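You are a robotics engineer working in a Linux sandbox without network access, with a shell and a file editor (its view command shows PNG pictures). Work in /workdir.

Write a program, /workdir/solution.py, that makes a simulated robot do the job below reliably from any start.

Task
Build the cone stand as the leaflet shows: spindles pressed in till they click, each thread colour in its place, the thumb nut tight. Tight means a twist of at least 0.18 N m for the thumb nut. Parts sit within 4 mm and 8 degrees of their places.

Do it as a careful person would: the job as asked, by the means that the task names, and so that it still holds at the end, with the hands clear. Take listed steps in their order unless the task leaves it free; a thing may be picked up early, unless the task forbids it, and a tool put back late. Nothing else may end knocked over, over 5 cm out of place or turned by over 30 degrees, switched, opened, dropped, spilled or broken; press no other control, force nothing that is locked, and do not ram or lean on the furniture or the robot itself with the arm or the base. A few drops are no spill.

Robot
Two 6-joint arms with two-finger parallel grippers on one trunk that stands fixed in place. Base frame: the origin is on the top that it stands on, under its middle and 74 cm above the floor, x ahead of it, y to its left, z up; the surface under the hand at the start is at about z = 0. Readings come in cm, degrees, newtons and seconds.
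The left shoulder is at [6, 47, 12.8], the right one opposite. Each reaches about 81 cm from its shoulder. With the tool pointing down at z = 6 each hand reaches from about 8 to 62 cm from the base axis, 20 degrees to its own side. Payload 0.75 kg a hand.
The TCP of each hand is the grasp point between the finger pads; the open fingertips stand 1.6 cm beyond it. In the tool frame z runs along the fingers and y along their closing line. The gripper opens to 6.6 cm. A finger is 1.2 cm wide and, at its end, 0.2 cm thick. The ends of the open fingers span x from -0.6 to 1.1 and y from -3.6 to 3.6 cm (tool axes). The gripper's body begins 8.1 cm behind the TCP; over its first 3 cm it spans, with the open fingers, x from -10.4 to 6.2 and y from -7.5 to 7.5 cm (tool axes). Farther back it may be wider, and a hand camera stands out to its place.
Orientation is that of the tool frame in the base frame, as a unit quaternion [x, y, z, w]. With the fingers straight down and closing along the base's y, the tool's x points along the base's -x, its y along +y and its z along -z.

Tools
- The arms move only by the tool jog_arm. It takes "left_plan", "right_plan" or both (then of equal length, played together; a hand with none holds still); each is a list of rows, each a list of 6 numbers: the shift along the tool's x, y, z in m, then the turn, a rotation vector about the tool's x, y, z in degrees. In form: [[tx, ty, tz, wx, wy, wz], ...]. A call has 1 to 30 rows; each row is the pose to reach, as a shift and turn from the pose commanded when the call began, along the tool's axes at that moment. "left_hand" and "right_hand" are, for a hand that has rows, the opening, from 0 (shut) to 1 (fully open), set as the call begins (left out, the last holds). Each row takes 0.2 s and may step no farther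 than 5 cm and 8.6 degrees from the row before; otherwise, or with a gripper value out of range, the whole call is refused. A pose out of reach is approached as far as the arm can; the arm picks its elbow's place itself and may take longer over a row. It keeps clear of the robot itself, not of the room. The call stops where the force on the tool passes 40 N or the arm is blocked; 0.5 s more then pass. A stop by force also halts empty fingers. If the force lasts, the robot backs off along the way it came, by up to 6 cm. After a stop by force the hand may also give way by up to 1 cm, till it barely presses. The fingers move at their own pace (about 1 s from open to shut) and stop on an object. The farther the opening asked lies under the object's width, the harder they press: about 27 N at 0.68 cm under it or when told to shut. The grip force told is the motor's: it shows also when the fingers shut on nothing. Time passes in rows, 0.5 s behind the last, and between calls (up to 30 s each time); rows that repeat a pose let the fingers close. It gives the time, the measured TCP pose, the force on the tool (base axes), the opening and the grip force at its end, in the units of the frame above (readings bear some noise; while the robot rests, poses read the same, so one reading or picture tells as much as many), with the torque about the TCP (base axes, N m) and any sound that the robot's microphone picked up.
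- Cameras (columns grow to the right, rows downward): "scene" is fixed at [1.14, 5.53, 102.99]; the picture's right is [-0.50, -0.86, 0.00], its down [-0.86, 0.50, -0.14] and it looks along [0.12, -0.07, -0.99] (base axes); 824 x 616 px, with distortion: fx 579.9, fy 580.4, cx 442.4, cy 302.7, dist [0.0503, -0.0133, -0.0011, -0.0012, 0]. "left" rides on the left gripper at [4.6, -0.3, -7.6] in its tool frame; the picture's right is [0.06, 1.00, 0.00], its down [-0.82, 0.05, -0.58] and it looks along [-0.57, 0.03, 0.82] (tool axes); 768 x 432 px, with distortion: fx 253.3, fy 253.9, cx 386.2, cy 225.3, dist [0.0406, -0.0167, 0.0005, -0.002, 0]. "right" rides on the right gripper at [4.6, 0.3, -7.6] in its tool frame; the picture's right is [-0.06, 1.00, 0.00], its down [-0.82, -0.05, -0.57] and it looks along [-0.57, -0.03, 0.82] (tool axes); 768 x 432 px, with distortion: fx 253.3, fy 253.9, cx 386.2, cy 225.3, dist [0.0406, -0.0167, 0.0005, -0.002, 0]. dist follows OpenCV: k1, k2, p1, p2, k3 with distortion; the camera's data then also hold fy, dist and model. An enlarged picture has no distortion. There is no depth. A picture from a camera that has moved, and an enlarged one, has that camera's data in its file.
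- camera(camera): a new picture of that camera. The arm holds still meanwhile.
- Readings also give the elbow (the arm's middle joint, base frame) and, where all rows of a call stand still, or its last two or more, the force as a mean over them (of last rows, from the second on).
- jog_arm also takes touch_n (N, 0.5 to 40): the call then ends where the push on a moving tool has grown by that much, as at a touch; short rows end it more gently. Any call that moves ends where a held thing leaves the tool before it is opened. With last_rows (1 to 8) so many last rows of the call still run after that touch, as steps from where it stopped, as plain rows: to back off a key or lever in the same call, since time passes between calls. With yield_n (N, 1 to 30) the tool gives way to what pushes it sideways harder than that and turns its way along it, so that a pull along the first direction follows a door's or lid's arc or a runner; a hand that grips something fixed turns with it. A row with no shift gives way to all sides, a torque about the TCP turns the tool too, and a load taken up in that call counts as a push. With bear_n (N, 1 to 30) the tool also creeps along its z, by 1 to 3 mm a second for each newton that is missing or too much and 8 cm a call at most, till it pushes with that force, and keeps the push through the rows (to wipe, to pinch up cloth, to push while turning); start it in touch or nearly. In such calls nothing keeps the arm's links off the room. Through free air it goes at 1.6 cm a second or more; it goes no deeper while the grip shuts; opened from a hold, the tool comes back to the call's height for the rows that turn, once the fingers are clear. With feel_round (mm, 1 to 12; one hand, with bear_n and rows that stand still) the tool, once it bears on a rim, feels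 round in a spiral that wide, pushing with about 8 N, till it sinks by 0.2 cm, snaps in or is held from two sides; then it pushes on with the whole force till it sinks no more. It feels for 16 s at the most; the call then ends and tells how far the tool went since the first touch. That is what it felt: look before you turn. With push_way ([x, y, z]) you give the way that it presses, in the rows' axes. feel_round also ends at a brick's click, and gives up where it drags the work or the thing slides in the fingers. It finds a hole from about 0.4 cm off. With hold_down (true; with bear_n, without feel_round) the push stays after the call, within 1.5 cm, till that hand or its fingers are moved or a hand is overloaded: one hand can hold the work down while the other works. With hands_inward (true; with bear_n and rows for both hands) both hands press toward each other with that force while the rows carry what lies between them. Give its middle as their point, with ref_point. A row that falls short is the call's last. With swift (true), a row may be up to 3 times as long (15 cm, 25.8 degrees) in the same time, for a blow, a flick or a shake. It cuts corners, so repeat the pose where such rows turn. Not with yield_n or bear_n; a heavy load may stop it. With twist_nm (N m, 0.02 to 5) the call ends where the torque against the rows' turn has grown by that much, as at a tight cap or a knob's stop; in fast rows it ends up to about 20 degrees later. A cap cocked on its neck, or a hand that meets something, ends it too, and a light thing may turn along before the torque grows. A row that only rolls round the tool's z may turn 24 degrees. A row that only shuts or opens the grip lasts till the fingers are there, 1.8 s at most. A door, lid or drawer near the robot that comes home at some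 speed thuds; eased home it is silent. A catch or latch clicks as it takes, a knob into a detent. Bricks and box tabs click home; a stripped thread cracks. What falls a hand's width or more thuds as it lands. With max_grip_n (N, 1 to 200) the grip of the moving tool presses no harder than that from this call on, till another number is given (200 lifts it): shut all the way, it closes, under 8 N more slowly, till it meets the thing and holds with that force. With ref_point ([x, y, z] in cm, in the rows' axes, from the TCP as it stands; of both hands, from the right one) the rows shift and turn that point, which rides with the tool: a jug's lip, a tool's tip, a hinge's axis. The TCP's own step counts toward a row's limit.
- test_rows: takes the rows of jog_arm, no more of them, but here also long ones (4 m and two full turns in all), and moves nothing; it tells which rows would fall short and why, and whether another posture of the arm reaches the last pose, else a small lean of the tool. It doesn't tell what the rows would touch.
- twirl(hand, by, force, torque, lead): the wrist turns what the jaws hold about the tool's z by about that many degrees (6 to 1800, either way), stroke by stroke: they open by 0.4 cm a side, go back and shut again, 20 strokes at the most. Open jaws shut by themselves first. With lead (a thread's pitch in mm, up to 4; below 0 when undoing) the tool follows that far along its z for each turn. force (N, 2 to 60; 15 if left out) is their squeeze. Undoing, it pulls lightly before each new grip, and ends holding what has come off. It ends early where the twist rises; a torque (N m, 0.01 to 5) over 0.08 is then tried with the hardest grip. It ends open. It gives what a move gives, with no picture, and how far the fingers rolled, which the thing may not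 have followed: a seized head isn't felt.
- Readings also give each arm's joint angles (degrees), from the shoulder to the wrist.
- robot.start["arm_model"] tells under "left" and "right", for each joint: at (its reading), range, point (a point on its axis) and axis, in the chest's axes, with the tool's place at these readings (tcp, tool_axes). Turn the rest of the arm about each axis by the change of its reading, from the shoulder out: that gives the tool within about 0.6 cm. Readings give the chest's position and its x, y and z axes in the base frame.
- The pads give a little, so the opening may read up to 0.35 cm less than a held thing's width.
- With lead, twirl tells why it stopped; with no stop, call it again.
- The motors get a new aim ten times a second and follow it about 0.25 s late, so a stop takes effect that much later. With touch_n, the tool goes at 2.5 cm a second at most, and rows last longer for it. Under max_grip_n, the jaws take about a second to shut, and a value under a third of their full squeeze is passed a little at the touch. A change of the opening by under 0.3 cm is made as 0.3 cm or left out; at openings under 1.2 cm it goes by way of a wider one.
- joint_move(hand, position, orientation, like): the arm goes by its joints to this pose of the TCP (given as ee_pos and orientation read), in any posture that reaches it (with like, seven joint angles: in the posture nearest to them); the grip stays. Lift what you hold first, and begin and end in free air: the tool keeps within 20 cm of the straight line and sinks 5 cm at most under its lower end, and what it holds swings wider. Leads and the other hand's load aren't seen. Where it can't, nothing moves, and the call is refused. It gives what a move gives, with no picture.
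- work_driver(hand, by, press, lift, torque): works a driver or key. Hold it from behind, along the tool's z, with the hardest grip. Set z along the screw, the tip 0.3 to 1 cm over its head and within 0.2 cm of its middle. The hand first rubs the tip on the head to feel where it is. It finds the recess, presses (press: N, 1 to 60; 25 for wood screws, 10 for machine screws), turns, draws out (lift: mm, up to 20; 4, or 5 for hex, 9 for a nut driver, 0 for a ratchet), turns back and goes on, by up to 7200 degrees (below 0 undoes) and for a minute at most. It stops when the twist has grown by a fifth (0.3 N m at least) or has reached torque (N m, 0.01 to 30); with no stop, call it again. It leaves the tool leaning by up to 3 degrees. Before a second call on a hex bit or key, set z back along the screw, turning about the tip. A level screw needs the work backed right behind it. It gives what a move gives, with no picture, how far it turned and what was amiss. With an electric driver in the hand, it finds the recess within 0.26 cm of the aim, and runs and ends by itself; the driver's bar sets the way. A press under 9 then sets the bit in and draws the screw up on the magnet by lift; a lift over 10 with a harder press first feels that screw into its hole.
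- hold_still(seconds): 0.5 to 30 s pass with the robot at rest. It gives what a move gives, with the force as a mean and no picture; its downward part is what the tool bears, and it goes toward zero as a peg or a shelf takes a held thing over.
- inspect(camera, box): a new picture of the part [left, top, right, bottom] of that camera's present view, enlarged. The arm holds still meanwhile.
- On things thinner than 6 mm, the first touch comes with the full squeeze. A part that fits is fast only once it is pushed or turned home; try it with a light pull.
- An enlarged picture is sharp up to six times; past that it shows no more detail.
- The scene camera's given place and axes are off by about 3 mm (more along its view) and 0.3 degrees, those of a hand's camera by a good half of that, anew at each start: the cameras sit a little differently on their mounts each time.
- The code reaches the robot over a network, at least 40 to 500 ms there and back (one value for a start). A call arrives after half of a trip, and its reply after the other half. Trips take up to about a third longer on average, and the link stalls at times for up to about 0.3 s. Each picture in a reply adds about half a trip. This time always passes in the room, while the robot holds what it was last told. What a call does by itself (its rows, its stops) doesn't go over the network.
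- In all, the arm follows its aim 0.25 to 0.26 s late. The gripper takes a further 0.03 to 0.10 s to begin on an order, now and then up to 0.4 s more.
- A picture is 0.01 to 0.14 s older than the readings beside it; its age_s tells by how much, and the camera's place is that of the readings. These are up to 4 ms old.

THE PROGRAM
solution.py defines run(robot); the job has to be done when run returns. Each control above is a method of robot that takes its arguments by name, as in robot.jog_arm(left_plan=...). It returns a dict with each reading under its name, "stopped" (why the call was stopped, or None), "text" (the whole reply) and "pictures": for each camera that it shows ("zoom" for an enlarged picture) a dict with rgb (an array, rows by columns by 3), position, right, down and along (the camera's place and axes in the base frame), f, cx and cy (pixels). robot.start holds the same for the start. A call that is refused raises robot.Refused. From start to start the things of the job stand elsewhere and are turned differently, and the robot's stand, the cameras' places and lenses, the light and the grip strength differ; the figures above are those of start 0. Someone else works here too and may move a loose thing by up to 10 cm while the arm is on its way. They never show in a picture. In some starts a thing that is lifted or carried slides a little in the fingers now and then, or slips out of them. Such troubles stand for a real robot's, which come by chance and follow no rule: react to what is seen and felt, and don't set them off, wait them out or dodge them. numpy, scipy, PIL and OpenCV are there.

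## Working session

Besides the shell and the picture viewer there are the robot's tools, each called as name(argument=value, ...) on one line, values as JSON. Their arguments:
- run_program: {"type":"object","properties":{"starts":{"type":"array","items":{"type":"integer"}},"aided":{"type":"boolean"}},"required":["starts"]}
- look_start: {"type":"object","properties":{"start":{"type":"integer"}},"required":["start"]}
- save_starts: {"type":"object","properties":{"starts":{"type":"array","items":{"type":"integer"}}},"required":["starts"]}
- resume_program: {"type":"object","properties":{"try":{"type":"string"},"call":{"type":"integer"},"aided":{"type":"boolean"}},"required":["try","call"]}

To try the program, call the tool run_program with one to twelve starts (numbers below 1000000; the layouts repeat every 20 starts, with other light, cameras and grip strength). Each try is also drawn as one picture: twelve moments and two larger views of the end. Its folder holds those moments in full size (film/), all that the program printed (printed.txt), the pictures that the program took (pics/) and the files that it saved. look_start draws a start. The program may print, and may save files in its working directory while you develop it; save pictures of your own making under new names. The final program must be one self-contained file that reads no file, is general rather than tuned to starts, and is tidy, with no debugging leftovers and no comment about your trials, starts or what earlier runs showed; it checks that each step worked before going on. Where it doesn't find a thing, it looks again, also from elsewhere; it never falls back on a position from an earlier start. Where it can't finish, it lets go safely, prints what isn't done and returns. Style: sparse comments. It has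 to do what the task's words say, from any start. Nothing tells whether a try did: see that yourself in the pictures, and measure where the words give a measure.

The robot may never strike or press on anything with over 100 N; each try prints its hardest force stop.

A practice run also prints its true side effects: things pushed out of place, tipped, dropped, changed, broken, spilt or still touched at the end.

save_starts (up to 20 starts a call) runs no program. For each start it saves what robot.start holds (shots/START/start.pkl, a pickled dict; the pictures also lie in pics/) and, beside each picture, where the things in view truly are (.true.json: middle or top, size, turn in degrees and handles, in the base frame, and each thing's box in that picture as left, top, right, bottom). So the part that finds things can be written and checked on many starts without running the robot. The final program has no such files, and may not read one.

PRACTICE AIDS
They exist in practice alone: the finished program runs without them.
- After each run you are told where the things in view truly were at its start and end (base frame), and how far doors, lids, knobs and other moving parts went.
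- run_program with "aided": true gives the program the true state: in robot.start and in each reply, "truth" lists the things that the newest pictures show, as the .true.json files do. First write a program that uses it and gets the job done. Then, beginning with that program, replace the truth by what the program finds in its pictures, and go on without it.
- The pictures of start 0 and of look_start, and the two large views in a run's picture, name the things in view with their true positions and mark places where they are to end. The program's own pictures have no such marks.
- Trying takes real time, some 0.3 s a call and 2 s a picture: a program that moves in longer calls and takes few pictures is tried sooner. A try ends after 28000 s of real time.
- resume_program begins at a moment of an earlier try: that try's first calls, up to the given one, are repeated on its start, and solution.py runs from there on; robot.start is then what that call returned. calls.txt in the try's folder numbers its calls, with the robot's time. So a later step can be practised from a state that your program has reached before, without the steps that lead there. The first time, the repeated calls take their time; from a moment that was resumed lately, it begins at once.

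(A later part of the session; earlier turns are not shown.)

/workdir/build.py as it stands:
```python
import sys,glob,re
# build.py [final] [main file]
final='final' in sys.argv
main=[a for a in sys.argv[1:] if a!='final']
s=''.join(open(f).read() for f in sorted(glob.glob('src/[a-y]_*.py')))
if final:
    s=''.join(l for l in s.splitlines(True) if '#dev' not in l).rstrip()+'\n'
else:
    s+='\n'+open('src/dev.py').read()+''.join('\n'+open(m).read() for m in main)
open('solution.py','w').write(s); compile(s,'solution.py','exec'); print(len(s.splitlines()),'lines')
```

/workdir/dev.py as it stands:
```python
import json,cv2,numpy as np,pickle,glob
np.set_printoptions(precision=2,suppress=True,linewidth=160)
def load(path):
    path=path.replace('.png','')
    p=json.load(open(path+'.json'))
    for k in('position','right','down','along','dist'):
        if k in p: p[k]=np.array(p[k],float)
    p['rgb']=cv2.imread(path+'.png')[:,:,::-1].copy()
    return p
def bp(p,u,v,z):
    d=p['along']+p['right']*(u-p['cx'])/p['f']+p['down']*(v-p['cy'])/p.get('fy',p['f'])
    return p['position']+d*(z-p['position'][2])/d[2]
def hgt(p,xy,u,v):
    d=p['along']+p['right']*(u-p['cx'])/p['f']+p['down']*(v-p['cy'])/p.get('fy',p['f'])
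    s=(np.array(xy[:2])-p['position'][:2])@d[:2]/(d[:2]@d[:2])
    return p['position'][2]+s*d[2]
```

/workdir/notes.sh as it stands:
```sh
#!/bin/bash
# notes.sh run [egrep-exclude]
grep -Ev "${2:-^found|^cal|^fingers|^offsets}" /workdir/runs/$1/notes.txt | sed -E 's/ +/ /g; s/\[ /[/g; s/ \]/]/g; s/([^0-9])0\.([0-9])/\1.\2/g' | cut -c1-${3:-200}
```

```bash
cd /workdir && cat src/h_pick.py
```

```text
# ---------------------------------------------------------------- grasping

PINCH = np.array([0.45, 0, 0.9])
HOVER = 5.5


class Grip:
    """A way to hold a part: the tool's pose in the part's frame."""

    def __init__(self, kind, point, width, heading, tilt, cost):
        self.T = pose(point) @ lean(heading, tilt) @ pose(-PINCH)
        self.T = raised(self.T, max(0, (0.5 if kind is NUT else 0.25) - put(self.T, FINGER)[:, 2].min()))
        self.centred = norm(point[:2]) < 1
        self.width, self.cost = width, cost + (abs(tilt) / 30) ** 1.5 + (tilt < 0)
        self.openings = {min(width + 1.3, WIDEST): 1.5, min(width + 2.2, WIDEST): 0}
        self.fits = hand_solid(round(max(self.openings), 1)).distance(self.T, kind.solid.cloud, HAND_MARGINS) > 0.15


@lru_cache(None)
def grips(kind):
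    tilts = (0, 10, 20, 28, 35, 42, 50, 57, 64, 70, -10, -20, -30, -40, -50, -60) + (78, 86, -70, -80) * (kind is MAST)
    if kind is BAR:
        spots = [((0, 0, 0.6), 2.6, 0, 0), ((-3.5, 0, 0.6), 1.3, 0, 0)]
        spots += [((-6.4, y, 0.6), 1.8, 90, abs(y) / 4) for y in (-2.8, 2.8, -6.8, 6.8)]
        found = [Grip(kind, point, width, heading + back, tilt, cost)
                 for point, width, heading, cost in spots for back in (0, 180) for tilt in tilts]
    else:
        heights, width = {SPINDLE: ((4.0, 5.5, 7.0), 1.0), PAD: ((0.5,), 5.6), HOLDER: ((3.2,), 2.9), MAST: ((13.5, 12, 15, 17), 1.4),
                          NUT: ((1.0,), 2.6)}.get(kind, ((6.6,), 4.4))
        found = [Grip(kind, (0, 0, height), width, 0, tilt, k) for k, height in enumerate(heights) for tilt in tilts]
    return [grip for grip in found if grip.fits]


def floor_under(thing):
    return min(thing.corners[:, 2].min(), MAT)


def pick_poses(thing, grip):
    """The poses of the tool for a grip, each with the pose from which it comes."""
    floor = floor_under(thing)
    for S in thing.kind.spins:
        T = thing.T @ S @ grip.T
        if T[2, 2] < -0.3 and abs(T[2, 1]) < 0.3:
            T = raised(T, np.clip(floor + 0.2 - put(T, FINGER)[:, 2].min(), 0, 0.6))
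            yield T, T @ pose((0, 0, -HOVER)), raised(T, 3.5)


class Seat:
    """Where a part goes: its pose on a carrier, and how far it slides on from the mouth."""

    def __init__(self, carrier, place, entry, drops=(0.0,)):
        self.carrier, self.place, self.entry, self.drops = carrier, place, entry, drops

    @property
    def T(self):
        return self.carrier.T @ self.place

    def above(self, T, height):
        return pose(height * self.carrier.T[:3, 2]) @ T

    def height_of(self, thing):
        return (thing.T[:3, 3] - self.T[:3, 3]) @ self.carrier.T[:3, 2]


def place_poses(kind, seat, grasp, drop=0.0):
    """The seated poses of the tool, each with the poses that it passes."""
    for S in kind.spins:
        T = seat.T @ S @ grasp
        yield seat.above(T, drop), seat.above(T, seat.entry + 2), seat.above(T, drop) @ pose((0, 0, -4))


def easiest(room, arm, options, opening, cloud, floor, limit=np.inf):
    """The option, a list of poses, with least strain and most room: (cost, its first pose)."""
    best = limit, None
    for strain, poses in options:
        if strain >= best[0]:
            break
        clear = 9
        for T in poses:
            clear = min(clear, room.clearance(arm, arm.joints_for(T), opening, cloud, floor=floor))
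            if clear < 0.3:
                break
        if clear >= 0.3 and strain + 3 * max(0, 0.8 - clear) < best[0]:
            best = strain + 3 * max(0, 0.8 - clear), poses[0]
    return best


def by_strain(arm, options):
    options = [(max(arm.strain(T) for T in poses), poses) for poses in options]
    return sorted((option for option in options if option[0] < np.inf), key=lambda option: option[0])


def placing(room, arm, kind, seat, grasp, opening, cloud, limit=np.inf):
    """The best way to seat a part: (cost, the tool's seated pose, the height over it at which to let go)."""
    best = limit, None, 0
    for drop in seat.drops:
        options = by_strain(arm, place_poses(kind, seat, grasp, drop))
        cost, T = easiest(room, arm, options, opening, cloud, MAT - 0.2, best[0] - drop)
        if T is not None:
            best = cost + drop, seat.above(T, -drop), drop
    return best


def plan(room, things, seat, limit):
    """The best way under the limit to take one of the things to the seat: its cost and (thing, arm, grip, opening, pose)."""
    kind, clouds = things[0].kind, {thing: room.cloud(but=[thing]) for thing in things}
    choices = []
    for arm, grip in product(room.arms, [grip for grip in grips(kind) if grip.cost < limit and (grip.centred or not seat.entry)]):
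        places = by_strain(arm, place_poses(kind, seat, grip.T))
        for thing in things if places else ():
            picks = by_strain(arm, pick_poses(thing, grip))
            for opening, extra in grip.openings.items() if picks else ():
                choices.append((grip.cost + extra + picks[0][0] + places[0][0], thing, arm, grip, opening, picks))
    best = None
    for bound, thing, arm, grip, opening, picks in sorted(choices, key=lambda choice: choice[0]):
        if bound >= limit:
            break
        cost = grip.cost + grip.openings[opening]
        more, T = easiest(room, arm, picks, opening, clouds[thing], floor_under(thing), limit - cost)
        if T is not None:
            cost += more
            more, at, _ = placing(room, arm, kind, seat, grip.T, min(grip.width + 1, WIDEST), clouds[thing], limit - cost)
            if at is not None:
                limit, best = cost + more, (thing, arm, grip, opening, T)
    return limit, best


def free_places(room, thing):
    """Seats on the mat with room for the thing, the roomiest and nearest first."""
    kind, cloud = thing.kind, put(inv(room.mat.T), room.cloud(but=[thing]))
    cloud = cloud[cloud[:, 2] < 3]
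    fallen = kind in (SPINDLE, MAST)
    places = []
    for yaw in range(0, 360, 30) if fallen or not kind.round else [0]:
        stance = resting(kind, (0, 0), yaw, fallen)
        half = abs(put(stance, kind.solid.corners)[:, :2]).max(0)
        for place in box(range(-12, 13, 3), range(-30, 31, 3), (0,)):
            T = pose(place) @ stance
            if (abs(place[:2]) + np.minimum(half, 4) < BOARD.solid.high[:2] - 0.5).all():
                spare = kind.solid.distance(T, cloud)
                if spare > 1.5 and not room.taken(put(room.mat.T, place + 1.5 * UP), [thing]):
                    places.append((norm((put(room.mat.T, place) - thing.middle)[:2]) - 10 * spare, T))
    return [Seat(room.mat, T, 0) for _, T in sorted(places, key=lambda pair: pair[0])]


@contextmanager
def supposing(poses):
    present = {thing: thing.T for thing in poses}
    for thing in poses:
        thing.T = poses[thing]
    yield
    for thing in poses:
        thing.T = present[thing]


def stopover(room, thing, seat, later=()):
    """A place to which the thing can be taken now, and from which to its seat when things stand as they will later."""
    places = free_places(room, thing)
    best = 30, None
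    for batch in (places[k::len(places) // 30 + 1] for k in range(len(places) // 30 + 1)):
        onward = []
        for place in batch:
            with supposing({**dict(later), thing: place.T}):
                onward.append(plan(room, [thing], seat, 12)[0])
        for k in np.argsort(np.floor(onward), kind='stable')[:sum(np.array(onward) < 12)][:12]:
            cost, way = plan(room, [thing], batch[k], best[0] - onward[k] - 1)
            if way:
                best = cost + onward[k], batch[k]
        if best[1]:
            DEV.cost = best[0]  #dev
            return best[1]


def settled(view, kind, T, floor):
    """The level pose on the floor that looks most like T from the camera."""
    middle = put(T, kind.solid.middle)
    if T[2, 2] > 0.8 or not kind.round:
        axis = T[:3, abs(T[2, :3]).argmax()]
        axis = axis * np.sign(axis[2])
        T = about(middle, pose(R=turn(unit(np.cross(axis, UP)) * angle_of(axis, UP)))) @ T
    ray = middle - view.T[:3, 3]
    return pose(ray * (floor - put(T, kind.solid.corners)[:, 2].min()) / ray[2]) @ T


def locate(room, arm, thing):
    """Finds the thing again with the hand's camera; whether it did."""
    kind, screens, floor = thing.kind, room.screens([thing]), thing.corners[:, 2].min()
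    for radius in (2.5, 13):
        near = (thing.corners[:, None] + box((-2.5, 2.5), (-2.5, 2.5), (0,))).reshape(-1, 3)
        view = arm.look(near if radius < 5 else None)
        poses = [thing.T] + [thing.T @ about(kind.solid.middle, spin(180, 0))] * (kind is MAST)
        found = spot(room, view, kind, poses, radius, [thing], 0.5)
        if found:
            slim, reaches = kind in (SPINDLE, MAST), (0.4, 0.25, 0.12, 0.08)
            T, share, _ = refine(view, kind, settled(view, kind, found[1], floor), screens, 0.05 if slim else 0.2, 0.1, reaches)
            tilted, better, _ = refine(view, kind, found[1], screens, 0.4, 8, reaches)
            DEV.note('locate', thing.name, found[0], np.array([share, better]), 'moved', (T - thing.T)[:3, 3], 'z', T[2, 3], 'free', angle_of(tilted[:3, 2], UP), (tilted - T)[:3, 3])  #dev
            on_rim = abs((abs(put(inv(room.mat.T), T[:3, 3])[:2]) - BOARD.solid.high[:2]).max()) < kind.solid.high[1] + 1.5
            if better > share + (0.07 if on_rim else 0.2) and not slim:
                T, share = tilted, better
            refine(view, kind, T, screens, 0.01, 0.01, (0.08,)); DEV.shot(thing.name)  #dev
            if share > 0.5:
                thing.T = T
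                return True
    return False


def pick(room, things, seat):
    """Takes one of the things with a grip that suits the seat. Gives the arm, or None if there is no such grip."""
    for attempt in range(4):
        cost, choice = plan(room, things, seat, 20)
        if not choice:
            return None
        thing, arm, grip, opening, T = choice
        DEV.note('plan', thing.name, arm.name, cost, opening, 'tilt', angle_of(grip.T[:3, 2], -UP), 'at', put(grip.T, PINCH), arm.joints_for(T))  #dev
        room.travel(arm, T @ pose((0, 0, -HOVER)), opening)
        before, middle = thing.T, thing.middle
        if not locate(room, arm, thing):
            raise Lost(thing)
        T = thing.T @ inv(before) @ T
        if norm(thing.middle - middle) < 1.3 and norm(angles(thing.T @ inv(before))) < 5 + 4 * attempt and arm.strain(T) < np.inf:
            break
    else:
        raise Trouble('the %s does not keep still' % thing.name)
    arm.slide(T @ pose((0, 0, -2.2)))
    arm.trim(T @ pose((0, 0, -2.2)), PINCH, 0.2, 1)
    arm.slide(T, 0.7)
    arm.trim(T, PINCH, 0.1, 3)
    arm.jaws(0, max_grip_n=6 if thing.kind is PAD else 200)
    DEV.note('grip', thing.name, arm.gap, grip.width, put(inv(T), put(arm.tool, PINCH)) - PINCH, arm.reply[arm.name + '_grasp_force'])  #dev
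    if not grip.width - 0.7 < arm.gap < grip.width + 0.5:
        arm.jaws(opening)
        arm.slide(T @ pose((0, 0, -HOVER)))
        raise Trouble('the fingers missed the %s' % thing.name)
    miss = put(inv(T), put(arm.tool, PINCH)) - PINCH
    arm.held, arm.grasp, arm.width = thing, inv(thing.T) @ T @ pose(miss * (1, 0, 1)), arm.gap
    thing.carrier = None
    arm.slide(raised(arm.tool, 3.5), 1.0)
    return arm
```

```bash
cd /workdir && cat src/i_fit.py src/j_job.py src/dev.py
```

```text
# ---------------------------------------------------------------- fitting parts

STANDOFF = 2.2
PLAY = {BASE: (0.1, 0.1, 0.005, 0.01, 0.01, 0.3), SPINDLE: (0.03, 0.03, 0.05, 1.5, 1.5, 0.01),
        MAST: (0.03, 0.03, 0.1, 0.8, 0.8, 1.5), BAR: (0.3, 0.3, 0.3, 1.5, 1.5, 3), None: (0.15, 0.15, 0.3, 1.5, 1.5, 0.01)}


def watch(room, watcher, point, others):
    """Brings a free hand's camera to where it sees the point, from another side than the others."""
    cloud, screens = room.cloud(watcher), room.screens([room.other(watcher).held, watcher])
    targets = point + box((-0.8, 0.8), (-0.8, 0.8), (0.3, 1.6))
    poses = [sighting(watcher, point, heading, tilt, distance, off_axis) for heading in range(0, 360, 15)
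             for tilt, off_axis in ((10, 32), (25, 28), (40, 22), (55, 16)) for distance in (21, 27, 34)]
    options = []
    for T in poses + [watcher.tool]:
        ray = put(T, watcher.mount[:3, 3]) - point
        if angle_of(-ray, put(pose(R=T), spin(-24, 1)[:3, 2])) < 17:
            alike = sum(max(0, 60 - min(angle_of(ray, other), angle_of(ray, -other))) / 12 for other in others)
            stays = np.allclose(T, watcher.tool)
            options.append((watcher.strain(T) + norm(ray) / 12 + abs(angle_of(ray, UP) - 56) / 20 + alike - 1.5 * stays, T))
    best = 12, None
    for cost, T in sorted(options, key=lambda option: option[0]):
        if cost >= best[0]:
            break
        eye = put(T, watcher.mount[:3, 3])
        hidden = np.any([solid.hides(put(inv(at), targets), put(inv(at), eye), grown) for solid, at, grown in screens], 0)
        cost += 5 * hidden.mean()
        if cost < best[0] and room.clearance(watcher, watcher.joints_for(T), WIDEST, cloud) > 2.2:
            best = cost, T
    DEV.note('watch', best[0])  #dev
    if best[1] is not None and not np.allclose(best[1], watcher.tool):
        room.travel(watcher, best[1], WIDEST)
    return best[1] is not None


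def gauge(room, views, marks, scales=(1, 0.4)):
    """Measures the base, the marks on it and a held part in the views, given by arm.

    Gives the share of the edges that matched for each of these things.
    """
    base, arms = room.base, list(views)
    holder = arms[0] if arms[0].held else None
    things = [base] + [mark for mark in marks if mark is not base] + [arms[0].held] * bool(holder)
    spreads = [PLAY.get(thing.kind, PLAY[None]) for thing in things] + [(0.25, 0.25, 0.2, 0.5, 0.5, 0.5)] * len(arms)
    if holder:
        spreads[len(things) - 1] = 0.25, 0.06, 0.25, 0.7, 3, 0.7
    for scale in scales:
        tools, in_hand = [arm.tool for arm in arms], holder and inv(holder.grasp)

        def placed(D, i):
            if holder and things[i] is holder.held:
                return tools[0] @ D[len(things)] @ about(PINCH, D[i]) @ in_hand
            T = about(things[i].T[:3, 3], D[i]) @ things[i].T
            return about(base.T[:3, 3], D[0]) @ T if i else T

        def camera(D, k):
            return tools[k] @ D[len(things) + k] @ arms[k].mount

        def link(i, k):
            view, thing = views[arms[k]], things[i]
            return view, edges_in(view, thing.kind, thing.T, room.screens([thing])), lambda D: inv(camera(D, k)) @ placed(D, i)

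        links = [link(i, k) for i in range(len(things)) for k in range(len(arms))]
        D, matched = align(links, scale * np.array(spreads), scale * np.array([0.6, 0.45, 0.3, 0.22]))
        if scale < 1: DEV.shot('gauge ' + things[-1].name)  #dev
        DEV.note('  gauge', *[x for t, d in zip(things + arms, D) for x in (t.name[-4:], np.r_[d[:3, 3], angles(d)])], ' '.join('%d/%d' % (m.sum(), len(m)) for m in matched))  #dev
        poses = [placed(D, i) for i in range(len(things))]
        room.move(base, poses[0])
        for thing, T in zip(things, poses):
            thing.T = T
        for k, arm in enumerate(arms):
            views[arm].T, arm.fix = camera(D, k), arm.fix @ D[len(things) + k]
        if holder:
            holder.grasp = inv(holder.held.T) @ holder.tool
    return {thing: share_of(matched[i * len(arms):(i + 1) * len(arms)]) for i, thing in enumerate(things)}


def find_in_hand(room, arm, views):
    """Looks for the held part wherever it may have slid or swung between the fingers."""
    part, screens, pinch = arm.held, room.screens([arm.held]), arm.tool @ pose(PINCH)
    slips = box((0, -0.8, 0.8, -1.6, 1.6), (0, -6, 6, -13, 13, -24, 24, -40, 40, -60, 60), (0, 0.8, 1.6, 2.4, -0.8))
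    best = 0, part.T
    for x, swing, z in sorted(slips, key=lambda slip: norm(slip * (1, 0.06, 0.6)))[:130]:
        M = spin(swing, 1) @ pose((x, 0, z)) @ inv(pinch) @ part.T
        links = [(view, edges_in(view, part.kind, pinch @ M, screens), lambda D, view=view: inv(view.T) @ pinch @ D[0] @ M)
                 for view in views.values()]
        D, matched = align(links, [(0.4, 0.06, 0.4, 0.7, 5, 0.7)], (0.6, 0.35, 0.2, 0.1))
        if share_of(matched) > best[0] + 0.03:
            best = share_of(matched), pinch @ D[0] @ M
        if best[0] > 0.75:
            break
    DEV.note('  in hand', best[0], (inv(pinch) @ best[1] @ inv(part.T) @ pinch)[:3, 3], angles(inv(pinch) @ best[1] @ inv(part.T) @ pinch))  #dev
    arm.grasp = inv(best[1]) @ arm.tool
    arm.follow()


def check_hold(arm):
    if arm.held and arm.gap < arm.width - 0.6:
        thing, arm.held = arm.held, None
        raise Lost(thing)


def measure(room, arm, seat, watched, marks=()):
    """Measures a seat and the part at it, with the hand's camera and, if that is watching, the other hand's."""
    mouth = put(seat.T, seat.entry * UP)
    near = mouth + box((-6, 6), (-6, 6), (-3, 6))
    views = {arm: arm.look()}
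    if watched:
        views[room.other(arm)] = room.other(arm).look(np.vstack([near, room.base.corners]) if mouth[2] < 15 else near)
    marks = [seat.carrier, *marks]
    shares = gauge(room, views, marks)
    if max(shares[room.base], shares[seat.carrier]) < 0.4:
        raise Lost(room.base)
    if arm.held and shares[arm.held] < 0.6:
        find_in_hand(room, arm, views)
        shares = gauge(room, views, marks, (0.4,))
    return shares


def line_up(room, arm, seat, anew):
    """Brings the held part over its seat, where the other hand watches it, if anew from a new side."""
    part, watcher = arm.held, room.other(arm)
    for _ in range(4):
        _, T, drop = placing(room, arm, part.kind, seat, arm.grasp, min(arm.width + 1, WIDEST), room.cloud(but=[part]))
        if T is None:
            raise Unfit('the %s cannot be fitted as it is held' % part.name)
        turned = inv(seat.T) @ T @ inv(arm.grasp)
        room.travel(arm, seat.above(T, seat.entry + STANDOFF))
        check_hold(arm)
        mouth = put(seat.T, seat.entry * UP)
        watched = watch(room, watcher, mouth, [put(each.tool, each.mount[:3, 3]) - mouth for each in [arm] + [watcher] * anew])
        shares = measure(room, arm, seat, watched)
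        off = inv(seat.above(seat.T @ turned @ arm.grasp, seat.entry + STANDOFF)) @ arm.tool
        DEV.note('lined', part.name, np.array(list(shares.values())), off[:3, 3], angles(off), 'release', drop)  #dev
        anew = shares[part] < 0.45
        if not anew and norm(off[:3, 3]) < 1.6 and norm(angles(off)) < 5:
            return Insertion(room, arm, seat, turned, drop, watched)
    raise Unfit('the %s does not show over its place' % part.name)


class Insertion:
    """A held part on its way into its seat. Heights count from the mouth that it is to pass."""

    def __init__(self, room, arm, seat, turned, drop, watched):
        self.room, self.arm, self.part, self.seat = room, arm, arm.held, seat
        self.turned, self.drop, self.watched = turned, drop, watched
        self.mouth, self.aside = seat.entry, np.eye(4)

    def goal(self, height):
        return self.seat.above(self.seat.T @ self.aside @ self.turned @ self.arm.grasp, self.mouth + height)

    @property
    def foot(self):
        return inv(self.arm.grasp)[:3, 3]

    @property
    def height(self):
        return self.seat.height_of(self.part) - self.mouth

    def sink(self, depth, step=0.25):
        """Lets the part down in steps till it is that deep or stalls."""
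        stalls = 0
        while self.height > -depth and stalls < (2 if self.height < 0.2 else 4):
            before = self.height
            self.arm.creep(self.goal(max(before - step, -depth - 0.25)), self.foot)
            check_hold(self.arm)
            stalls = stalls + 1 if self.height > before - max(0.1, 0.25 * min(step, before + depth)) else 0
        DEV.note('  sunk', self.height, put(inv(self.seat.T), self.part.T[:3, 3])[:2], 'Fz', self.arm.force[2])  #dev

    def tap(self, depth, asides):
        """Taps the foot on the mouth at each of the asides till it sinks in that deep; whether it did."""
        for self.aside in asides:
            self.sink(depth + 0.2)
            if self.height < -depth:
                self.aside = np.eye(4)
                return True
            for _ in range(2):
                if self.height < 0.25:
                    self.arm.play([self.arm.steered(self.goal(0.5), self.foot)] * 2)
        return False

    def is_in(self, depth):
        """Whether the cameras see the part in the mouth, and not just pushed aside in the fingers."""
        share = measure(self.room, self.arm, self.seat, self.watched)[self.part]
        off = inv(self.seat.T) @ self.part.T
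        DEV.note('  is in', share, self.height, off[:2, 3], angle_of(off[:3, 2], UP))  #dev
        return self.height < -0.6 * depth and norm(off[:2, 3]) < 0.6 and angle_of(off[:3, 2], UP) < 12

    def press(self, forces, depth):
        """Presses down ever harder till it clicks or is that deep."""
        for newtons in forces:
            self.arm.bear(self.goal(self.height), self.foot, newtons)
            DEV.note('  press', newtons, self.height, put(inv(self.seat.T), self.part.T[:3, 3])[:2], 'Fz', self.arm.force[2])  #dev
            if self.arm.clicked or self.arm.reply['stopped'] or self.height < -depth:
                break

    def finish(self):
        """Lets go of the part, and checks that it sits in its place."""
        room, part, seat = self.room, self.part, self.seat
        let_go(self.arm)
        part.T, part.carrier = seat.T, room.base
        share = measure(room, self.arm, seat, self.watched, [part])[part]
        off = inv(seat.T) @ part.T
        DEV.note('SEATED', part.name, share, off[:3, 3], angles(off)); dev_near(part)  #dev
        if share < 0.45 or abs(off[2, 3]) > 0.35:
            part.carrier = None
            raise Lost(part)


def enter(room, arm, seat, mouths):
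    """Leads the held part through the mouths, each a height over the seat and the depth that shows it has passed."""
    count = 0
    for attempt in range(7):
        insertion = line_up(room, arm, seat, attempt % 2)
        arm.slide(insertion.goal(0.8), 0.6)
        for insertion.mouth, depth in mouths:
            taps = 3 if insertion.mouth == seat.entry else 7
            asides = [pose(put(spin(137 * k), ((0.06 + 0.02 * attempt) * (k > count), 0, 0))) for k in range(count, count + taps)]
            count += taps
            if not (insertion.tap(depth, asides) and insertion.is_in(depth)):
                break
        else:
            return insertion
        arm.slide(raised(arm.tool, seat.entry + STANDOFF - max(seat.height_of(arm.held), 0)), 0.8)
    raise Unfit('the %s does not go in' % arm.held.name)


def let_go(arm, back=4):
    arm.held = None
    arm.relax()
    arm.jaws(min(arm.width + 1.1, WIDEST))
    arm.slide(arm.tool @ pose((0, 0, -back)), 1.0)


def set_down(room, arm, places):
    """Puts the held part on the first of the places that the arm can take it to."""
    part, cloud = arm.held, room.cloud(but=[arm.held])
    for place in places:
        _, T, _ = placing(room, arm, part.kind, place, arm.grasp, min(arm.width + 1.1, WIDEST), cloud, 12)
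        if T is not None:
            break
    else:
        raise Trouble('there is no place for the %s' % part.name)
    room.travel(arm, raised(T, 3))
    check_hold(arm)
    insertion = Insertion(room, arm, place, inv(place.T) @ T @ inv(arm.grasp), 0, False)
    insertion.sink(-0.6, 0.8)
    insertion.sink(0.4)
    let_go(arm)
    part.T = place.T @ insertion.turned


# ---------------------------------------------------------------- the job

def get_ready(room):
    """Finds all parts and calibrates both arms."""
    for arm in room.arms:
        room.park(arm)
    views = [room.scene()]
    if 'base' in survey(room, views, 0.7):
        survey(room, views, 0.65, True)
    if not room.all(BASE):
        raise Trouble('the base is not to be seen')
    places = scan(views[0], BOARD, [pose(room.base.middle * (1, 1, 0))], 18, 0.8)
    room.mat = Thing('mat', BOARD, places[0][1] if places else pose(room.base.middle * (1, 1, 0)))
    for arm in room.arms:
        calibrate(room, arm)
        room.park(arm)
    shift = np.mean([arm.shift for arm in room.arms], 0) * (1, 1, 0)
    room.scene_shift = -shift
    for arm in room.arms:
        arm.shift = arm.shift - shift
    for item in room.things + views + [room.mat]:
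        item.T = pose(-shift) @ item.T
    for arm in room.arms:
        if survey(room, views, 0.7):
            for view in overview(room, arm):
                views.append(view)
                if not survey(room, [view], 0.7):
                    break
            room.park(arm)
    return survey(room, views, 0.6, True)




def fetch(room, kind, seat, later=()):
    """Takes a part of that kind, by way of a stopover on the mat if no grip suits both its place and its seat."""
    for _ in range(3):
        refresh(room, room.scene())
        arm = pick(room, room.loose(kind), seat)
        if arm:
            return arm
        put_aside(room, room.loose(kind)[0], seat)
    raise Trouble('no grip suits the %s' % room.loose(kind)[0].name)


def put_aside(room, thing, seat, later=()):
    place = stopover(room, thing, seat, later)
    DEV.note('stopover', thing.name, place and put(place.place, thing.kind.solid.middle), place and heading_of(place.T[:3, 0]))  #dev
    arm = place and pick(room, [thing], place)
    if not arm:
        raise Trouble('the %s is out of reach' % thing.name)
    set_down(room, arm, [place] + free_places(room, thing))


def hemmed_in(room, to_come):
    """The long parts that no grip will suit when their turn comes, each with its seat and the poses of things then."""
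    later = {}
    for _, kind, seat, _ in to_come:
        thing = next(thing for thing in room.loose(kind) if thing not in later)
        with supposing(later):
            easy = kind not in (MAST, BAR) or plan(room, [thing], seat, 8)[1]
            seated = seat.T
        if not easy:
            yield thing, seat, dict(later)
        later[thing] = seated


def fit(room, kind, seat, how):
    """Fits a part of that kind, and tries again after a mishap."""
    trouble = None
    for _ in range(7):
        try:
            holders = [arm for arm in room.arms if arm.held]
            if trouble:
                recover(room, trouble)
                holders = [arm for arm in holders if arm.held]
            return how(room, holders[0] if holders else fetch(room, kind, seat), seat)
        except Trouble as error:
            DEV.note('TROUBLE', repr(error), 'call', DEV.calls); dev_truth('trouble', [getattr(error, 'thing', room.base).name])  #dev
            trouble = error
            DEV.troubles += 1  #dev
            assert DEV.troubles < DEV.most  #dev
    raise trouble


def recover(room, trouble):
    for arm in room.arms:
        arm.relax()
        check_hold(arm)
    if isinstance(trouble, Lost):
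        return look_again(room, trouble.thing)
    for arm in sorted(room.arms, key=lambda arm: bool(arm.held)):
        if not arm.held:
            room.park(arm)
        elif isinstance(trouble, Unfit):
            set_down(room, arm, free_places(room, arm.held))


def press_in(room, arm, seat):
    arm.clicked = False
    insertion = enter(room, arm, seat, [(seat.entry, 0.22)])
    insertion.press((6, 11, 16, 20), 1.6)
    DEV.note('CLICK', arm.clicked)  #dev
    insertion.finish()


def slide_on(room, arm, seat):
    insertion = enter(room, arm, seat, [(seat.entry, 0.7)])
    insertion.sink(seat.entry - insertion.drop, 1.2)
    insertion.finish()


def seat_bar(room, arm, seat):
    insertion = enter(room, arm, seat, [(seat.entry, 0.5), (TENON - SHAFT, 0.5)])
    insertion.sink(insertion.mouth - 0.1)
    insertion.finish()


def on_spindle(room, hole, height):
    """The seat on the hole's spindle at that height over the base's foot."""
    spindle = min(room.all(SPINDLE), key=lambda thing: norm(thing.T[:3, 3] - put(room.base.T, (*hole, 0))))
    return Seat(spindle, pose((0, 0, height - SPINDLE_FOOT)), SPINDLE_FOOT + 8.5 - height, (0.3, 1.2, 2.2))


def steps(room):
    """The leaflet's steps: what each is called, the kind of part, its seat and the way to fit it."""
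    base, mast = room.base, room.all(MAST)[0]
    for hole in sorted(HOLES, key=lambda hole: put(base.T, (*hole, 0))[1]):
        yield 'spindle', SPINDLE, Seat(base, pose((*hole, SPINDLE_FOOT)), PLATE - SPINDLE_FOOT), press_in
    for name, kinds, height in (('foam pad', [PAD] * 3, PLATE), ('cone holder', [HOLDER] * 3, PLATE + 1), ('cone', CONES, PLATE + 1)):
        for k in (1, 0, 2):
            yield name, kinds[k], on_spindle(room, HOLES[k], height), slide_on
    yield 'mast', MAST, Seat(base, pose((*SOCKET, PLATE)), SOCKET_TOP - PLATE), slide_on
    yield 'guide bar', BAR, Seat(mast, pose(SHAFT * UP), STUD - SHAFT), seat_bar
    yield 'thumb nut', NUT, Seat(mast, pose(TENON * UP), STUD - TENON), screw_on
class Dev:
    on = False; troubles = 0; most = 4; n = 0; log = []; tag = ''
    def overlay(self, links, D, matched, owner):
        self.last = (links, D, matched, owner)
    def draw(self, name):
        links, D, matched, owner = self.last; ims = {}
        for k, (view, edges, place) in enumerate(links):
            im = ims.setdefault(id(view), view.rgb[:, :, ::-1].copy())
            if len(edges):
                for p, ok in zip(view.trace(place(D), edges)[0], matched[owner == k]):
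                    cv2.circle(im, (int(p[0] * 16), int(p[1] * 16)), 20, (0, 200, 0) if ok else (0, 0, 255), -1, cv2.LINE_AA, 4)
        for j, im in enumerate(ims.values()):
            cv2.imwrite('%s_%d.jpg' % (name, j), im)
    def shot(self, tag):
        self.n += 1; self.draw('f%03d_%s' % (self.n, tag.replace(' ', '')))
    def note(self, *a):
        with open('notes.txt', 'a') as f:
            f.write(' '.join(np.array2string(np.asarray(x), precision=2, suppress_small=True, max_line_width=300) if isinstance(x, (np.ndarray, float, np.floating)) else str(x) for x in a) + '\n')
    def heard(self, arm):
        extra = [l for l in arm.reply['text'].split('\n') if not l.startswith(('left_', 'right_', 'time', 'chest')) and 'joints allow' not in l]
        if extra: self.note('  !!', arm.name, 'call', self.calls, ' / '.join(extra)[:200])
    def keep(self, name, x):
        import pickle
        with open(name + '.pkl', 'ab') as f: pickle.dump(x, f)
DEV = Dev()
def dev_truth(tag, names=None):
    for t in DEV.truth:
        if 'foot_top_z' in t and (names is None or t['name'].split()[-1] in [n.split()[-1] for n in names]): DEV.note('   TRUE', tag, t['name'], t['centre'], t['yaw'], t['tilt'], t['foot_top_z'])
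def dev_near(part):
    for t in DEV.truth:
        if 'foot_top_z' in t and t['name'].split()[-1] == part.name.split()[-1] and norm(np.array(t['centre'][:2]) - part.middle[:2]) < 5: DEV.note('   TRUE', t['name'], t['centre'], t['yaw'], t['tilt'], t['foot_top_z'])
def dev_say(arm, tag):
    DEV.note(' >', tag, 'tcp', arm.tool[:3, 3], 'tilt', angles(arm.tool @ spin(180, 1)), 'F', arm.force, 'gap', arm.gap)
KINDS = [BASE, SPINDLE, PAD, HOLDER, *CONES, MAST, BAR, NUT, BLOCK, LEAFLET]
def dev_save(room, tag):
    import pickle
    st = dict(things=[(t.name, KINDS.index(t.kind), t.T, room.things.index(t.carrier) if t.carrier else None) for t in room.things], scene=room.scene_shift, mat=room.mat.T,
              arms=[{**{k: getattr(a, k) for k in ('offsets', 'shift', 'fix', 'slack', 'grasp', 'width', 'mount', 'told_mount', 'u', 'gap', 'pushed')}, 'held': room.things.index(a.held) if a.held else None,
                     'lens': (a.lens.f, a.lens.centre, a.lens.distortion)} for a in room.arms], calls=DEV.calls)
    pickle.dump(st, open('state_%s.pkl' % tag, 'wb')); DEV.note('STATE', tag, 'call', DEV.calls)
def dev_load(robot, st):
    start = dict(robot.start)
    if 'chest position' not in start: start['chest position'] = (0, 0, 12.8)
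    pic = dict(rgb=np.zeros((432, 768, 3), np.uint8), right=(1, 0, 0), down=(0, 1, 0), along=(0, 0, 1), position=(0, 0, 0), f=1, cx=1, cy=1)
    start['pictures'] = dict(left=pic, right=pic)
    for h in ('left', 'right'):
        for k, v in (('_ee_pos', (30, 0, 20)), ('_orientation', (0, 1, 0, 0)), ('_finger_gap', 6.6), ('_contact_force', (0, 0, 0))): start.setdefault(h + k, v)
    robot.start = start
    room = Room(robot); room.scene_shift = st['scene']; room.mat = Thing('mat', BOARD, st['mat'])
    room.things = [Thing(n, KINDS[k], T) for n, k, T, b in st['things']]
    for t, (n, k, T, b) in zip(room.things, st['things']): t.carrier = None if b is None else room.things[b]
    for a, d in zip(room.arms, st['arms']):
        d = dict(d); h = d.pop('held'); a.lens.f, a.lens.centre, a.lens.distortion = d.pop('lens')
        for k, v in d.items(): setattr(a, k, v)
        a.held = None if h is None else room.things[h]
    DEV.calls = st['calls']
    return room
class Counted:
    def __init__(s, robot): s.r = robot; s.start = robot.start; s.Refused = robot.Refused; DEV.calls = 0
    def __getattr__(s, n):
        def call(**k):
            DEV.calls += 1; return getattr(s.r, n)(**k)
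        return call
def dev_guard(f):
    def run(robot):
        try: f(Counted(robot))
        except Exception as e:
            import traceback; DEV.note('CRASH', traceback.format_exc()); print('CRASH', repr(e)[:150])
    return run
```

```bash
cd /workdir && python3 build.py m_top.py
```

```text
1796 lines
```

run_program(starts=[1,14,19,17], aided=true)

```text
start 1: the program ran to its end; ended at 526 s after 352 calls; force stops 0; side effects: cs guide is still touched; picture: runs/018_start1/film.png
truly, at the start (base frame, cm): cone stand base middle [31.2, -7.2, 3.3], turned -90.0 degrees; foam pad middle [29.7, 18.5, 1.1], turned 81.0 degrees; cone holder middle [20.8, -33.1, 2.9], turned 18.0 degrees; thread cone middle [29.2, -25.7, 5.4], turned -90.0 degrees; foam pad middle [29.2, 11.3, 1.1], turned -90.0 degrees; cone holder middle [11.6, -23.2, 2.7], turned -89.0 degrees; thread cone middle [37.1, -24.2, 5.4], turned 110.0 degrees; foam pad middle [40.8, 16.1, 1.1], turned -9.0 degrees; cone holder middle [13.4, -29.4, 2.9], turned -24.0 degrees; thread cone middle [32.6, -37.3, 5.4], turned -8.0 degrees; square mast middle [42.7, -6.8, 2.0], turned 45.0 degrees; thread guide bar middle [17.2, -7.2, 1.2], turned 90.0 degrees; steel spindle middle [19.7, 20.3, 5.4], turned 90.0 degrees; steel spindle middle [19.7, 15.5, 5.4], turned 90.0 degrees; steel spindle middle [19.7, 10.7, 5.4], turned 90.0 degrees; thumb nut middle [38.6, 8.4, 1.4], turned 39.0 degrees
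truly, at the end (base frame, cm): cone stand base middle [31.2, -7.2, 3.3], turned -90.0 degrees; foam pad middle [29.7, 18.5, 1.1], turned 81.0 degrees; cone holder middle [20.8, -33.1, 2.9], turned 18.0 degrees; thread cone middle [29.2, -25.7, 5.4], turned -90.0 degrees; foam pad middle [29.2, 11.3, 1.1], turned -90.0 degrees; cone holder middle [8.2, -15.4, 2.3], turned -120.0 degrees; thread cone middle [37.1, -24.2, 5.4], turned 109.0 degrees; foam pad middle [40.8, 16.1, 1.1], turned -9.0 degrees; cone holder middle [13.4, -29.4, 2.9], turned -24.0 degrees; thread cone middle [32.6, -37.3, 5.4], turned -8.0 degrees; square mast middle [35.8, -7.2, 14.2], turned -90.0 degrees; thread guide bar middle [33.9, -8.3, 28.2], turned -88.0 degrees; steel spindle middle [19.7, 20.3, 5.4], turned 90.0 degrees; steel spindle middle [19.7, 15.5, 5.4], turned 90.0 degrees; steel spindle middle [19.7, 10.7, 5.4], turned 90.0 degrees; thumb nut middle [38.6, 8.4, 1.4], turned 39.0 degrees
CRASH AssertionError()

start 14: the program ran to its end; ended at 125 s after 43 calls; force stops 0; side effects: none; picture: runs/018_start14/film.png
truly, at the start (base frame, cm): cone stand base middle [30.4, 3.8, 3.3], turned -88.0 degrees; foam pad middle [31.6, 30.2, 1.1], turned -72.0 degrees; cone holder middle [13.5, -17.5, 2.9], turned 120.0 degrees; thread cone middle [29.0, -14.8, 5.4], turned -88.0 degrees; foam pad middle [27.7, 22.2, 1.1], turned -88.0 degrees; cone holder middle [19.3, -16.4, 2.9], turned -177.0 degrees; thread cone middle [42.1, -14.1, 5.4], turned 121.0 degrees; foam pad middle [40.4, 36.8, 1.0], turned 20.0 degrees; cone holder middle [15.9, -30.2, 2.6], turned 30.0 degrees; thread cone middle [38.7, -29.4, 5.2], turned -169.0 degrees; square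 mast middle [41.9, 4.6, 2.0], turned 43.0 degrees; thread guide bar middle [16.4, 3.3, 1.2], turned 92.0 degrees; steel spindle middle [17.9, 30.9, 5.4], turned 92.0 degrees; steel spindle middle [18.1, 26.1, 5.4], turned 92.0 degrees; steel spindle middle [18.3, 21.3, 5.4], turned 92.0 degrees; thumb nut middle [36.3, 19.5, 1.4], turned -143.0 degrees
truly, at the end (base frame, cm): cone stand base middle [30.4, 3.8, 3.3], turned -88.0 degrees; foam pad middle [31.6, 30.2, 1.1], turned -72.0 degrees; cone holder middle [13.5, -17.5, 2.9], turned 120.0 degrees; thread cone middle [29.0, -14.8, 5.4], turned -88.0 degrees; foam pad middle [27.7, 22.2, 1.1], turned -88.0 degrees; cone holder middle [19.3, -16.4, 2.9], turned -177.0 degrees; thread cone middle [42.1, -14.1, 5.4], turned 121.0 degrees; foam pad middle [40.4, 36.8, 1.0], turned 20.0 degrees; cone holder middle [15.9, -30.2, 2.6], turned 30.0 degrees; thread cone middle [38.7, -29.4, 5.2], turned -169.0 degrees; square mast middle [41.9, 4.6, 2.0], turned 43.0 degrees; thread guide bar middle [16.4, 3.3, 1.2], turned 92.0 degrees; steel spindle middle [18.1, 26.1, 5.4], turned 92.0 degrees; steel spindle middle [18.3, 21.3, 5.4], turned 92.0 degrees; thumb nut middle [36.3, 19.5, 1.4], turned -143.0 degrees; blue toddler t-shirt middle [33.9, -45.6, 3.2], its own corners (two of the hem, then the upper outer ends) [[41.8, -45.1, 0.1], [34.6, -46.0, 0.1], [29.0, -35.8, 0.1], [39.4, -53.3, 0.1]], the middle of its top edge [25.5, -43.3, 0.5], 20% lying open
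CRASH AssertionError()

start 19: the program ran to its end; ended at 221 s after 107 calls; force stops 0; side effects: none; picture: runs/018_start19/film.png
truly, at the start (base frame, cm): cone stand base middle [33.2, -2.7, 3.3], turned -91.0 degrees; foam pad middle [46.4, 24.3, 1.0], turned -27.0 degrees; cone holder middle [16.0, -22.2, 2.9], turned 57.0 degrees; thread cone middle [32.1, -19.7, 5.4], turned -161.0 degrees; foam pad middle [29.2, 16.3, 1.1], turned -90.0 degrees; cone holder middle [23.5, -26.6, 2.9], turned -74.0 degrees; thread cone middle [43.1, -21.1, 5.4], turned -80.0 degrees; foam pad middle [35.5, 29.9, 1.1], turned -144.0 degrees; cone holder middle [16.7, -32.9, 2.9], turned 153.0 degrees; thread cone middle [30.5, -32.6, 5.4], turned 174.0 degrees; square mast middle [42.7, -1.8, 2.0], turned 14.0 degrees; thread guide bar middle [17.2, -2.2, 1.2], turned 90.0 degrees; steel spindle middle [19.7, 25.3, 5.4], turned 90.0 degrees; steel spindle middle [19.7, 20.5, 5.4], turned 90.0 degrees; steel spindle middle [19.7, 15.7, 5.4], turned 90.0 degrees; thumb nut middle [35.8, 13.5, 1.4], turned -105.0 degrees
truly, at the end (base frame, cm): cone stand base middle [33.2, -2.7, 3.3], turned -92.0 degrees; foam pad middle [46.4, 24.3, 1.0], turned -27.0 degrees; cone holder middle [16.0, -22.2, 2.9], turned 57.0 degrees; thread cone middle [32.1, -19.7, 5.4], turned -161.0 degrees; foam pad middle [29.2, 16.3, 1.1], turned -90.0 degrees; cone holder middle [23.5, -26.6, 2.9], turned -74.0 degrees; thread cone middle [43.1, -21.1, 5.4], turned -80.0 degrees; foam pad middle [35.5, 29.9, 1.1], turned -144.0 degrees; cone holder middle [16.7, -32.9, 2.9], turned 153.0 degrees; thread cone middle [30.5, -32.6, 5.4], turned 174.0 degrees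; square mast middle [37.8, -2.8, 14.2], turned -92.0 degrees; thread guide bar middle [20.4, -6.4, 1.2], turned 87.0 degrees; steel spindle middle [19.7, 25.3, 5.4], turned 90.0 degrees; steel spindle middle [19.7, 20.5, 5.4], turned 90.0 degrees; steel spindle middle [19.7, 15.7, 5.4], turned 90.0 degrees; thumb nut middle [35.8, 13.5, 1.4], turned -105.0 degrees
CRASH AssertionError()

start 17: the program ran to its end; ended at 516 s after 263 calls; force stops 0; side effects: none; picture: runs/018_start17/film.png
truly, at the start (base frame, cm): cone stand base middle [33.7, 2.6, 3.3], turned 88.0 degrees; foam pad middle [27.8, 33.0, 1.1], turned 50.0 degrees; cone holder middle [8.1, -14.9, 2.3], turned 40.0 degrees; thread cone middle [30.8, -14.8, 5.4], turned 56.0 degrees; foam pad middle [29.9, 23.2, 1.1], turned 5.0 degrees; cone holder middle [17.8, -11.9, 2.9], turned 32.0 degrees; thread cone middle [41.3, -18.9, 5.4], turned 0.0 degrees; foam pad middle [38.9, 33.0, 1.1], turned -154.0 degrees; cone holder middle [16.0, -30.6, 2.6], turned 15.0 degrees; thread cone middle [33.2, -28.5, 5.4], turned 16.0 degrees; square mast middle [42.7, 3.2, 2.0], turned 17.0 degrees; thread guide bar middle [17.2, 2.8, 1.2], turned 90.0 degrees; steel spindle middle [19.7, 30.3, 5.4], turned 90.0 degrees; steel spindle middle [19.7, 25.5, 5.4], turned 90.0 degrees; steel spindle middle [19.7, 20.7, 5.4], turned 90.0 degrees; thumb nut middle [36.5, 18.7, 1.4], turned 144.0 degrees
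truly, at the end (base frame, cm): cone stand base middle [33.7, 2.6, 3.3], turned 88.0 degrees; foam pad middle [27.8, 33.0, 1.1], turned 50.0 degrees; cone holder middle [8.1, -14.9, 2.3], turned 40.0 degrees; thread cone middle [30.8, -14.8, 5.4], turned 56.0 degrees; foam pad middle [29.9, 23.2, 1.1], turned 5.0 degrees; cone holder middle [17.8, -11.9, 2.9], turned 32.0 degrees; thread cone middle [41.3, -18.9, 5.4], turned 0.0 degrees; foam pad middle [38.9, 33.0, 1.1], turned -154.0 degrees; cone holder middle [16.0, -30.6, 2.6], turned 15.0 degrees; thread cone middle [33.2, -28.5, 5.4], turned 16.0 degrees; square mast middle [29.3, 2.8, 14.2], turned -92.0 degrees; thread guide bar middle [32.5, 2.6, 23.5], turned 88.0 degrees; steel spindle middle [19.7, 30.3, 5.4], turned 90.0 degrees; steel spindle middle [19.7, 25.5, 5.4], turned 90.0 degrees; steel spindle middle [19.7, 20.7, 5.4], turned 90.0 degrees; thumb nut middle [29.5, 2.8, 25.4], turned 66.0 degrees
```

```bash
cd /workdir; ./notes.sh 018_start17 '^found|^cal|^fingers|^offsets|gauge|trim' 220 | tail -90
```

```text
plan guide bar left 2.65 3.5 tilt 10. at [-3.5 0. 1.05] [-72.38 30.38 86.42 -8.37 66.7 111.48]
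explore [3. .92]
 explored 14 3
locate guide bar .93 [.94 .95] moved [-.05 .13 -.11] z .36 free .33 [.01 0. -.03]
grip guide bar 1.3 1.3 [-.03 -.06 .05] 32.6
explore [1.9 2.06]
 explored 182 4
 sunk .28 [-.12 -.11] Fz -1.9
 sunk -.23 [.07 -.1] Fz 20.1
plan guide bar left 5.03 4.8 tilt 20. at [0. 0. 1.13] [-53.23 16.62 111.01 -21.86 57.2 110.11]
locate guide bar .84 [.86 .86] moved [-.03 -0. -.39] z .21 free .69 [-.11 -.05 -.15]
grip guide bar 2.5 2.6 [-.02 .15 .01] 32.7
explore [2.19 2.2]
 explored 52 4
watch 2.65
lined guide bar [.86 .77 .85] [.42 .14 -.09] [.19 -.18 -1.13] release 0.
 sunk -1.01 [0. .02] Fz -2.6
 is in .93 -1.12 [-.05 .09] 2.47
 sunk -.76 [.07 -.07] Fz -1.1
 is in .92 -.77 [-.01 -.05] 1.74
 sunk -1.21 [-.14 .13] Fz 3.6
SEATED guide bar .93 [-.02 .03 .24] [.01 -4.68 2.56]
 TRUE thread guide bar [32.5, 2.7, 23.5] 88. 5 [22.4, 24.5]
STATE bardone call 114
plan thumb nut left 2.28 4.8 tilt 28. at [0. 0. 1.42] [-36.34 12.64 118.29 -31.08 32.37 63.47]
explore [1.96 2.46]
 explored 8 3
locate thumb nut .91 [.9 .89] moved [.02 .07 -.37] z .26 free .63 [-.01 .03 .01]
grip thumb nut 2.42 2.6 [-.22 .14 .13] 33.4
explore [1.24 2.2]
 explored 9 4
watch 1.17
lined thumb nut [.9 .67 .75] [-.49 -.43 .03] [-.24 .29 1.55] release 0.
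 sunk .17 [.09 .05] Fz 3.7
 sunk .19 [-.1 -.02] Fz 5.8
 sunk .19 [-.06 -.03] Fz 1.5
watch 4.64
lined thumb nut [1. .74 .71] [.08 -.01 -.42] [0. -.05 .33] release 0.
 sunk .48 [.03 .04] Fz 7.5
 sunk .47 [-.04 .12] Fz 12.5
 sunk .39 [.14 -.12] Fz 16.8
watch 1.89
lined thumb nut [.89 .82 .62] [.03 -.08 .19] [.14 -4.56 .11] release 0.
 sunk .27 [.02 .03] Fz 6.2
 sunk .25 [-.04 -.11] Fz 15.2
 sunk .26 [.07 .1] Fz 7.9
watch 2.8
lined thumb nut [.92 .75 .9] [.15 -.09 -.11] [.7 -1.23 2.68] release 0.
 sunk -.55 [.12 .14] Fz 5.6
 is in .81 -.68 [.03 .05] .82
 sunk -.7 [-.01 .07] Fz 12.2
on ase 88. 0 bar 88. 5 [29.4, 2.8, 25.6] 132. 1 z 26.62 Fz 12.2 Tz -.03 gap 2.42
 nut .77 [.01 .02 .9]
free ase 88. 0 bar 88. 5 [29.5, 2.8, 25.7] 131. 1 z 30.3 Fz -3.6 Tz -.03 gap 3.52
STATE nut call 208
range left 28. 70 120
watch 3.41
turned 0 ase 88. 0 bar 87. 5 [29.5, 3.0, 25.6] 82. 1 z 26.63 Fz .6 Tz .11 gap 2.47
 nut .76 [.04 .05 .85]
 back ase 88. 0 bar 88. 5 [29.5, 3.0, 25.6] 82. 1 z 26.84 Fz 3. Tz -.02 gap 3.88
turned 1 ase 88. 0 bar 87. 5 [29.3, 3.1, 25.6] 32. 1 z 26.82 Fz 0. Tz .09 gap 2.5
turned 2 ase 88. 0 bar 87. 5 [29.4, 3.1, 25.7] -17. 1 z 26.44 Fz -1. Tz .07 gap 2.52
 nut .78 [.04 .07 .82]
 back ase 88. 0 bar 88. 5 [29.5, 3.0, 25.6] -16. 1 z 26.72 Fz 1.4 Tz -.04 gap 3.92
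turned 3 ase 88. 0 bar 87. 5 [29.3, 3.0, 25.6] -66. 1 z 26.72 Fz -.2 Tz .1 gap 2.47
turned 4 ase 88. 0 bar 87. 5 [29.4, 3.1, 25.6] -115. 1 z 26.53 Fz -.8 Tz .12 gap 2.52
 nut .73 [.04 .06 .81]
 back ase 88. 0 bar 88. 5 [29.5, 3.1, 25.6] -115. 1 z 26.7 Fz 2.6 Tz -.06 gap 3.92
turned 5 ase 88. 0 bar 87. 5 [29.5, 3.1, 25.6] -164. 1 z 26.67 Fz -.8 Tz .08 gap 2.51
turned 6 ase 88. 0 bar 87. 5 [29.4, 3.0, 25.6] 147. 1 z 26.38 Fz -.2 Tz .09 gap 2.47
 nut .75 [.04 .07 .77]
 back ase 88. 0 bar 88. 5 [29.5, 2.9, 25.6] 147. 1 z 26.77 Fz 2. Tz -.01 gap 3.88
turned 7 ase 88. 0 bar 86. 4 [29.2, 2.9, 25.5] 97. 0 z 26.74 Fz -.6 Tz .11 gap 2.52
turned 8 ase 88. 0 bar 87. 5 [29.4, 3.1, 25.7] 50. 1 z 26.54 Fz -4.4 Tz .1 gap 2.46
 nut .75 [.04 .05 .74]
 back ase 88. 0 bar 88. 5 [29.5, 3.0, 25.5] 51. 1 z 26.43 Fz 2.6 Tz -.01 gap 3.86
turned 9 ase 88. 0 bar 88. 5 [29.4, 3.2, 25.5] 1. 2 z 26.42 Fz 0. Tz .13 gap 2.48
turned 10 ase 88. 0 bar 88. 5 [29.4, 3.2, 25.5] -49. 2 z 26.6 Fz .5 Tz .1 gap 2.51
 nut .75 [.04 .05 .73]
 back ase 88. 0 bar 88. 5 [29.5, 3.1, 25.5] -48. 1 z 26.34 Fz .4 Tz -.03 gap 3.91
turned 11 ase 88. 0 bar 88. 5 [29.4, 3.3, 25.5] -99. 2 z 26.36 Fz 0. Tz .08 gap 2.46
turned 12 ase 88. 0 bar 86. 4 [29.2, 2.9, 25.5] -149. 0 z 26.63 Fz -.8 Tz .12 gap 2.5
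 nut .73 [.05 .11 .64]
 back ase 88. 0 bar 86. 5 [29.3, 2.8, 25.5] -149. 0 z 26.28 Fz 1.8 Tz -.05 gap 3.9
turned 13 ase 88. 0 bar 87. 4 [29.2, 3.1, 25.5] 162. 1 z 26.31 Fz -.8 Tz .09 gap 2.51
turned 14 ase 88. 0 bar 86. 4 [29.1, 2.9, 25.4] 113. 0 z 26.58 Fz .6 Tz .07 gap 2.47
 nut .83 [.04 .05 .66]
 back ase 88. 0 bar 88. 5 [29.5, 2.7, 25.4] 114. 1 z 26.11 Fz 2.2 Tz -.01 gap 3.88
turned 15 ase 88. 0 bar 87. 5 [29.4, 2.7, 25.6] 65. 1 z 26.22 Fz -.8 Tz .11 gap 2.52
STATE nutdone call 263
```

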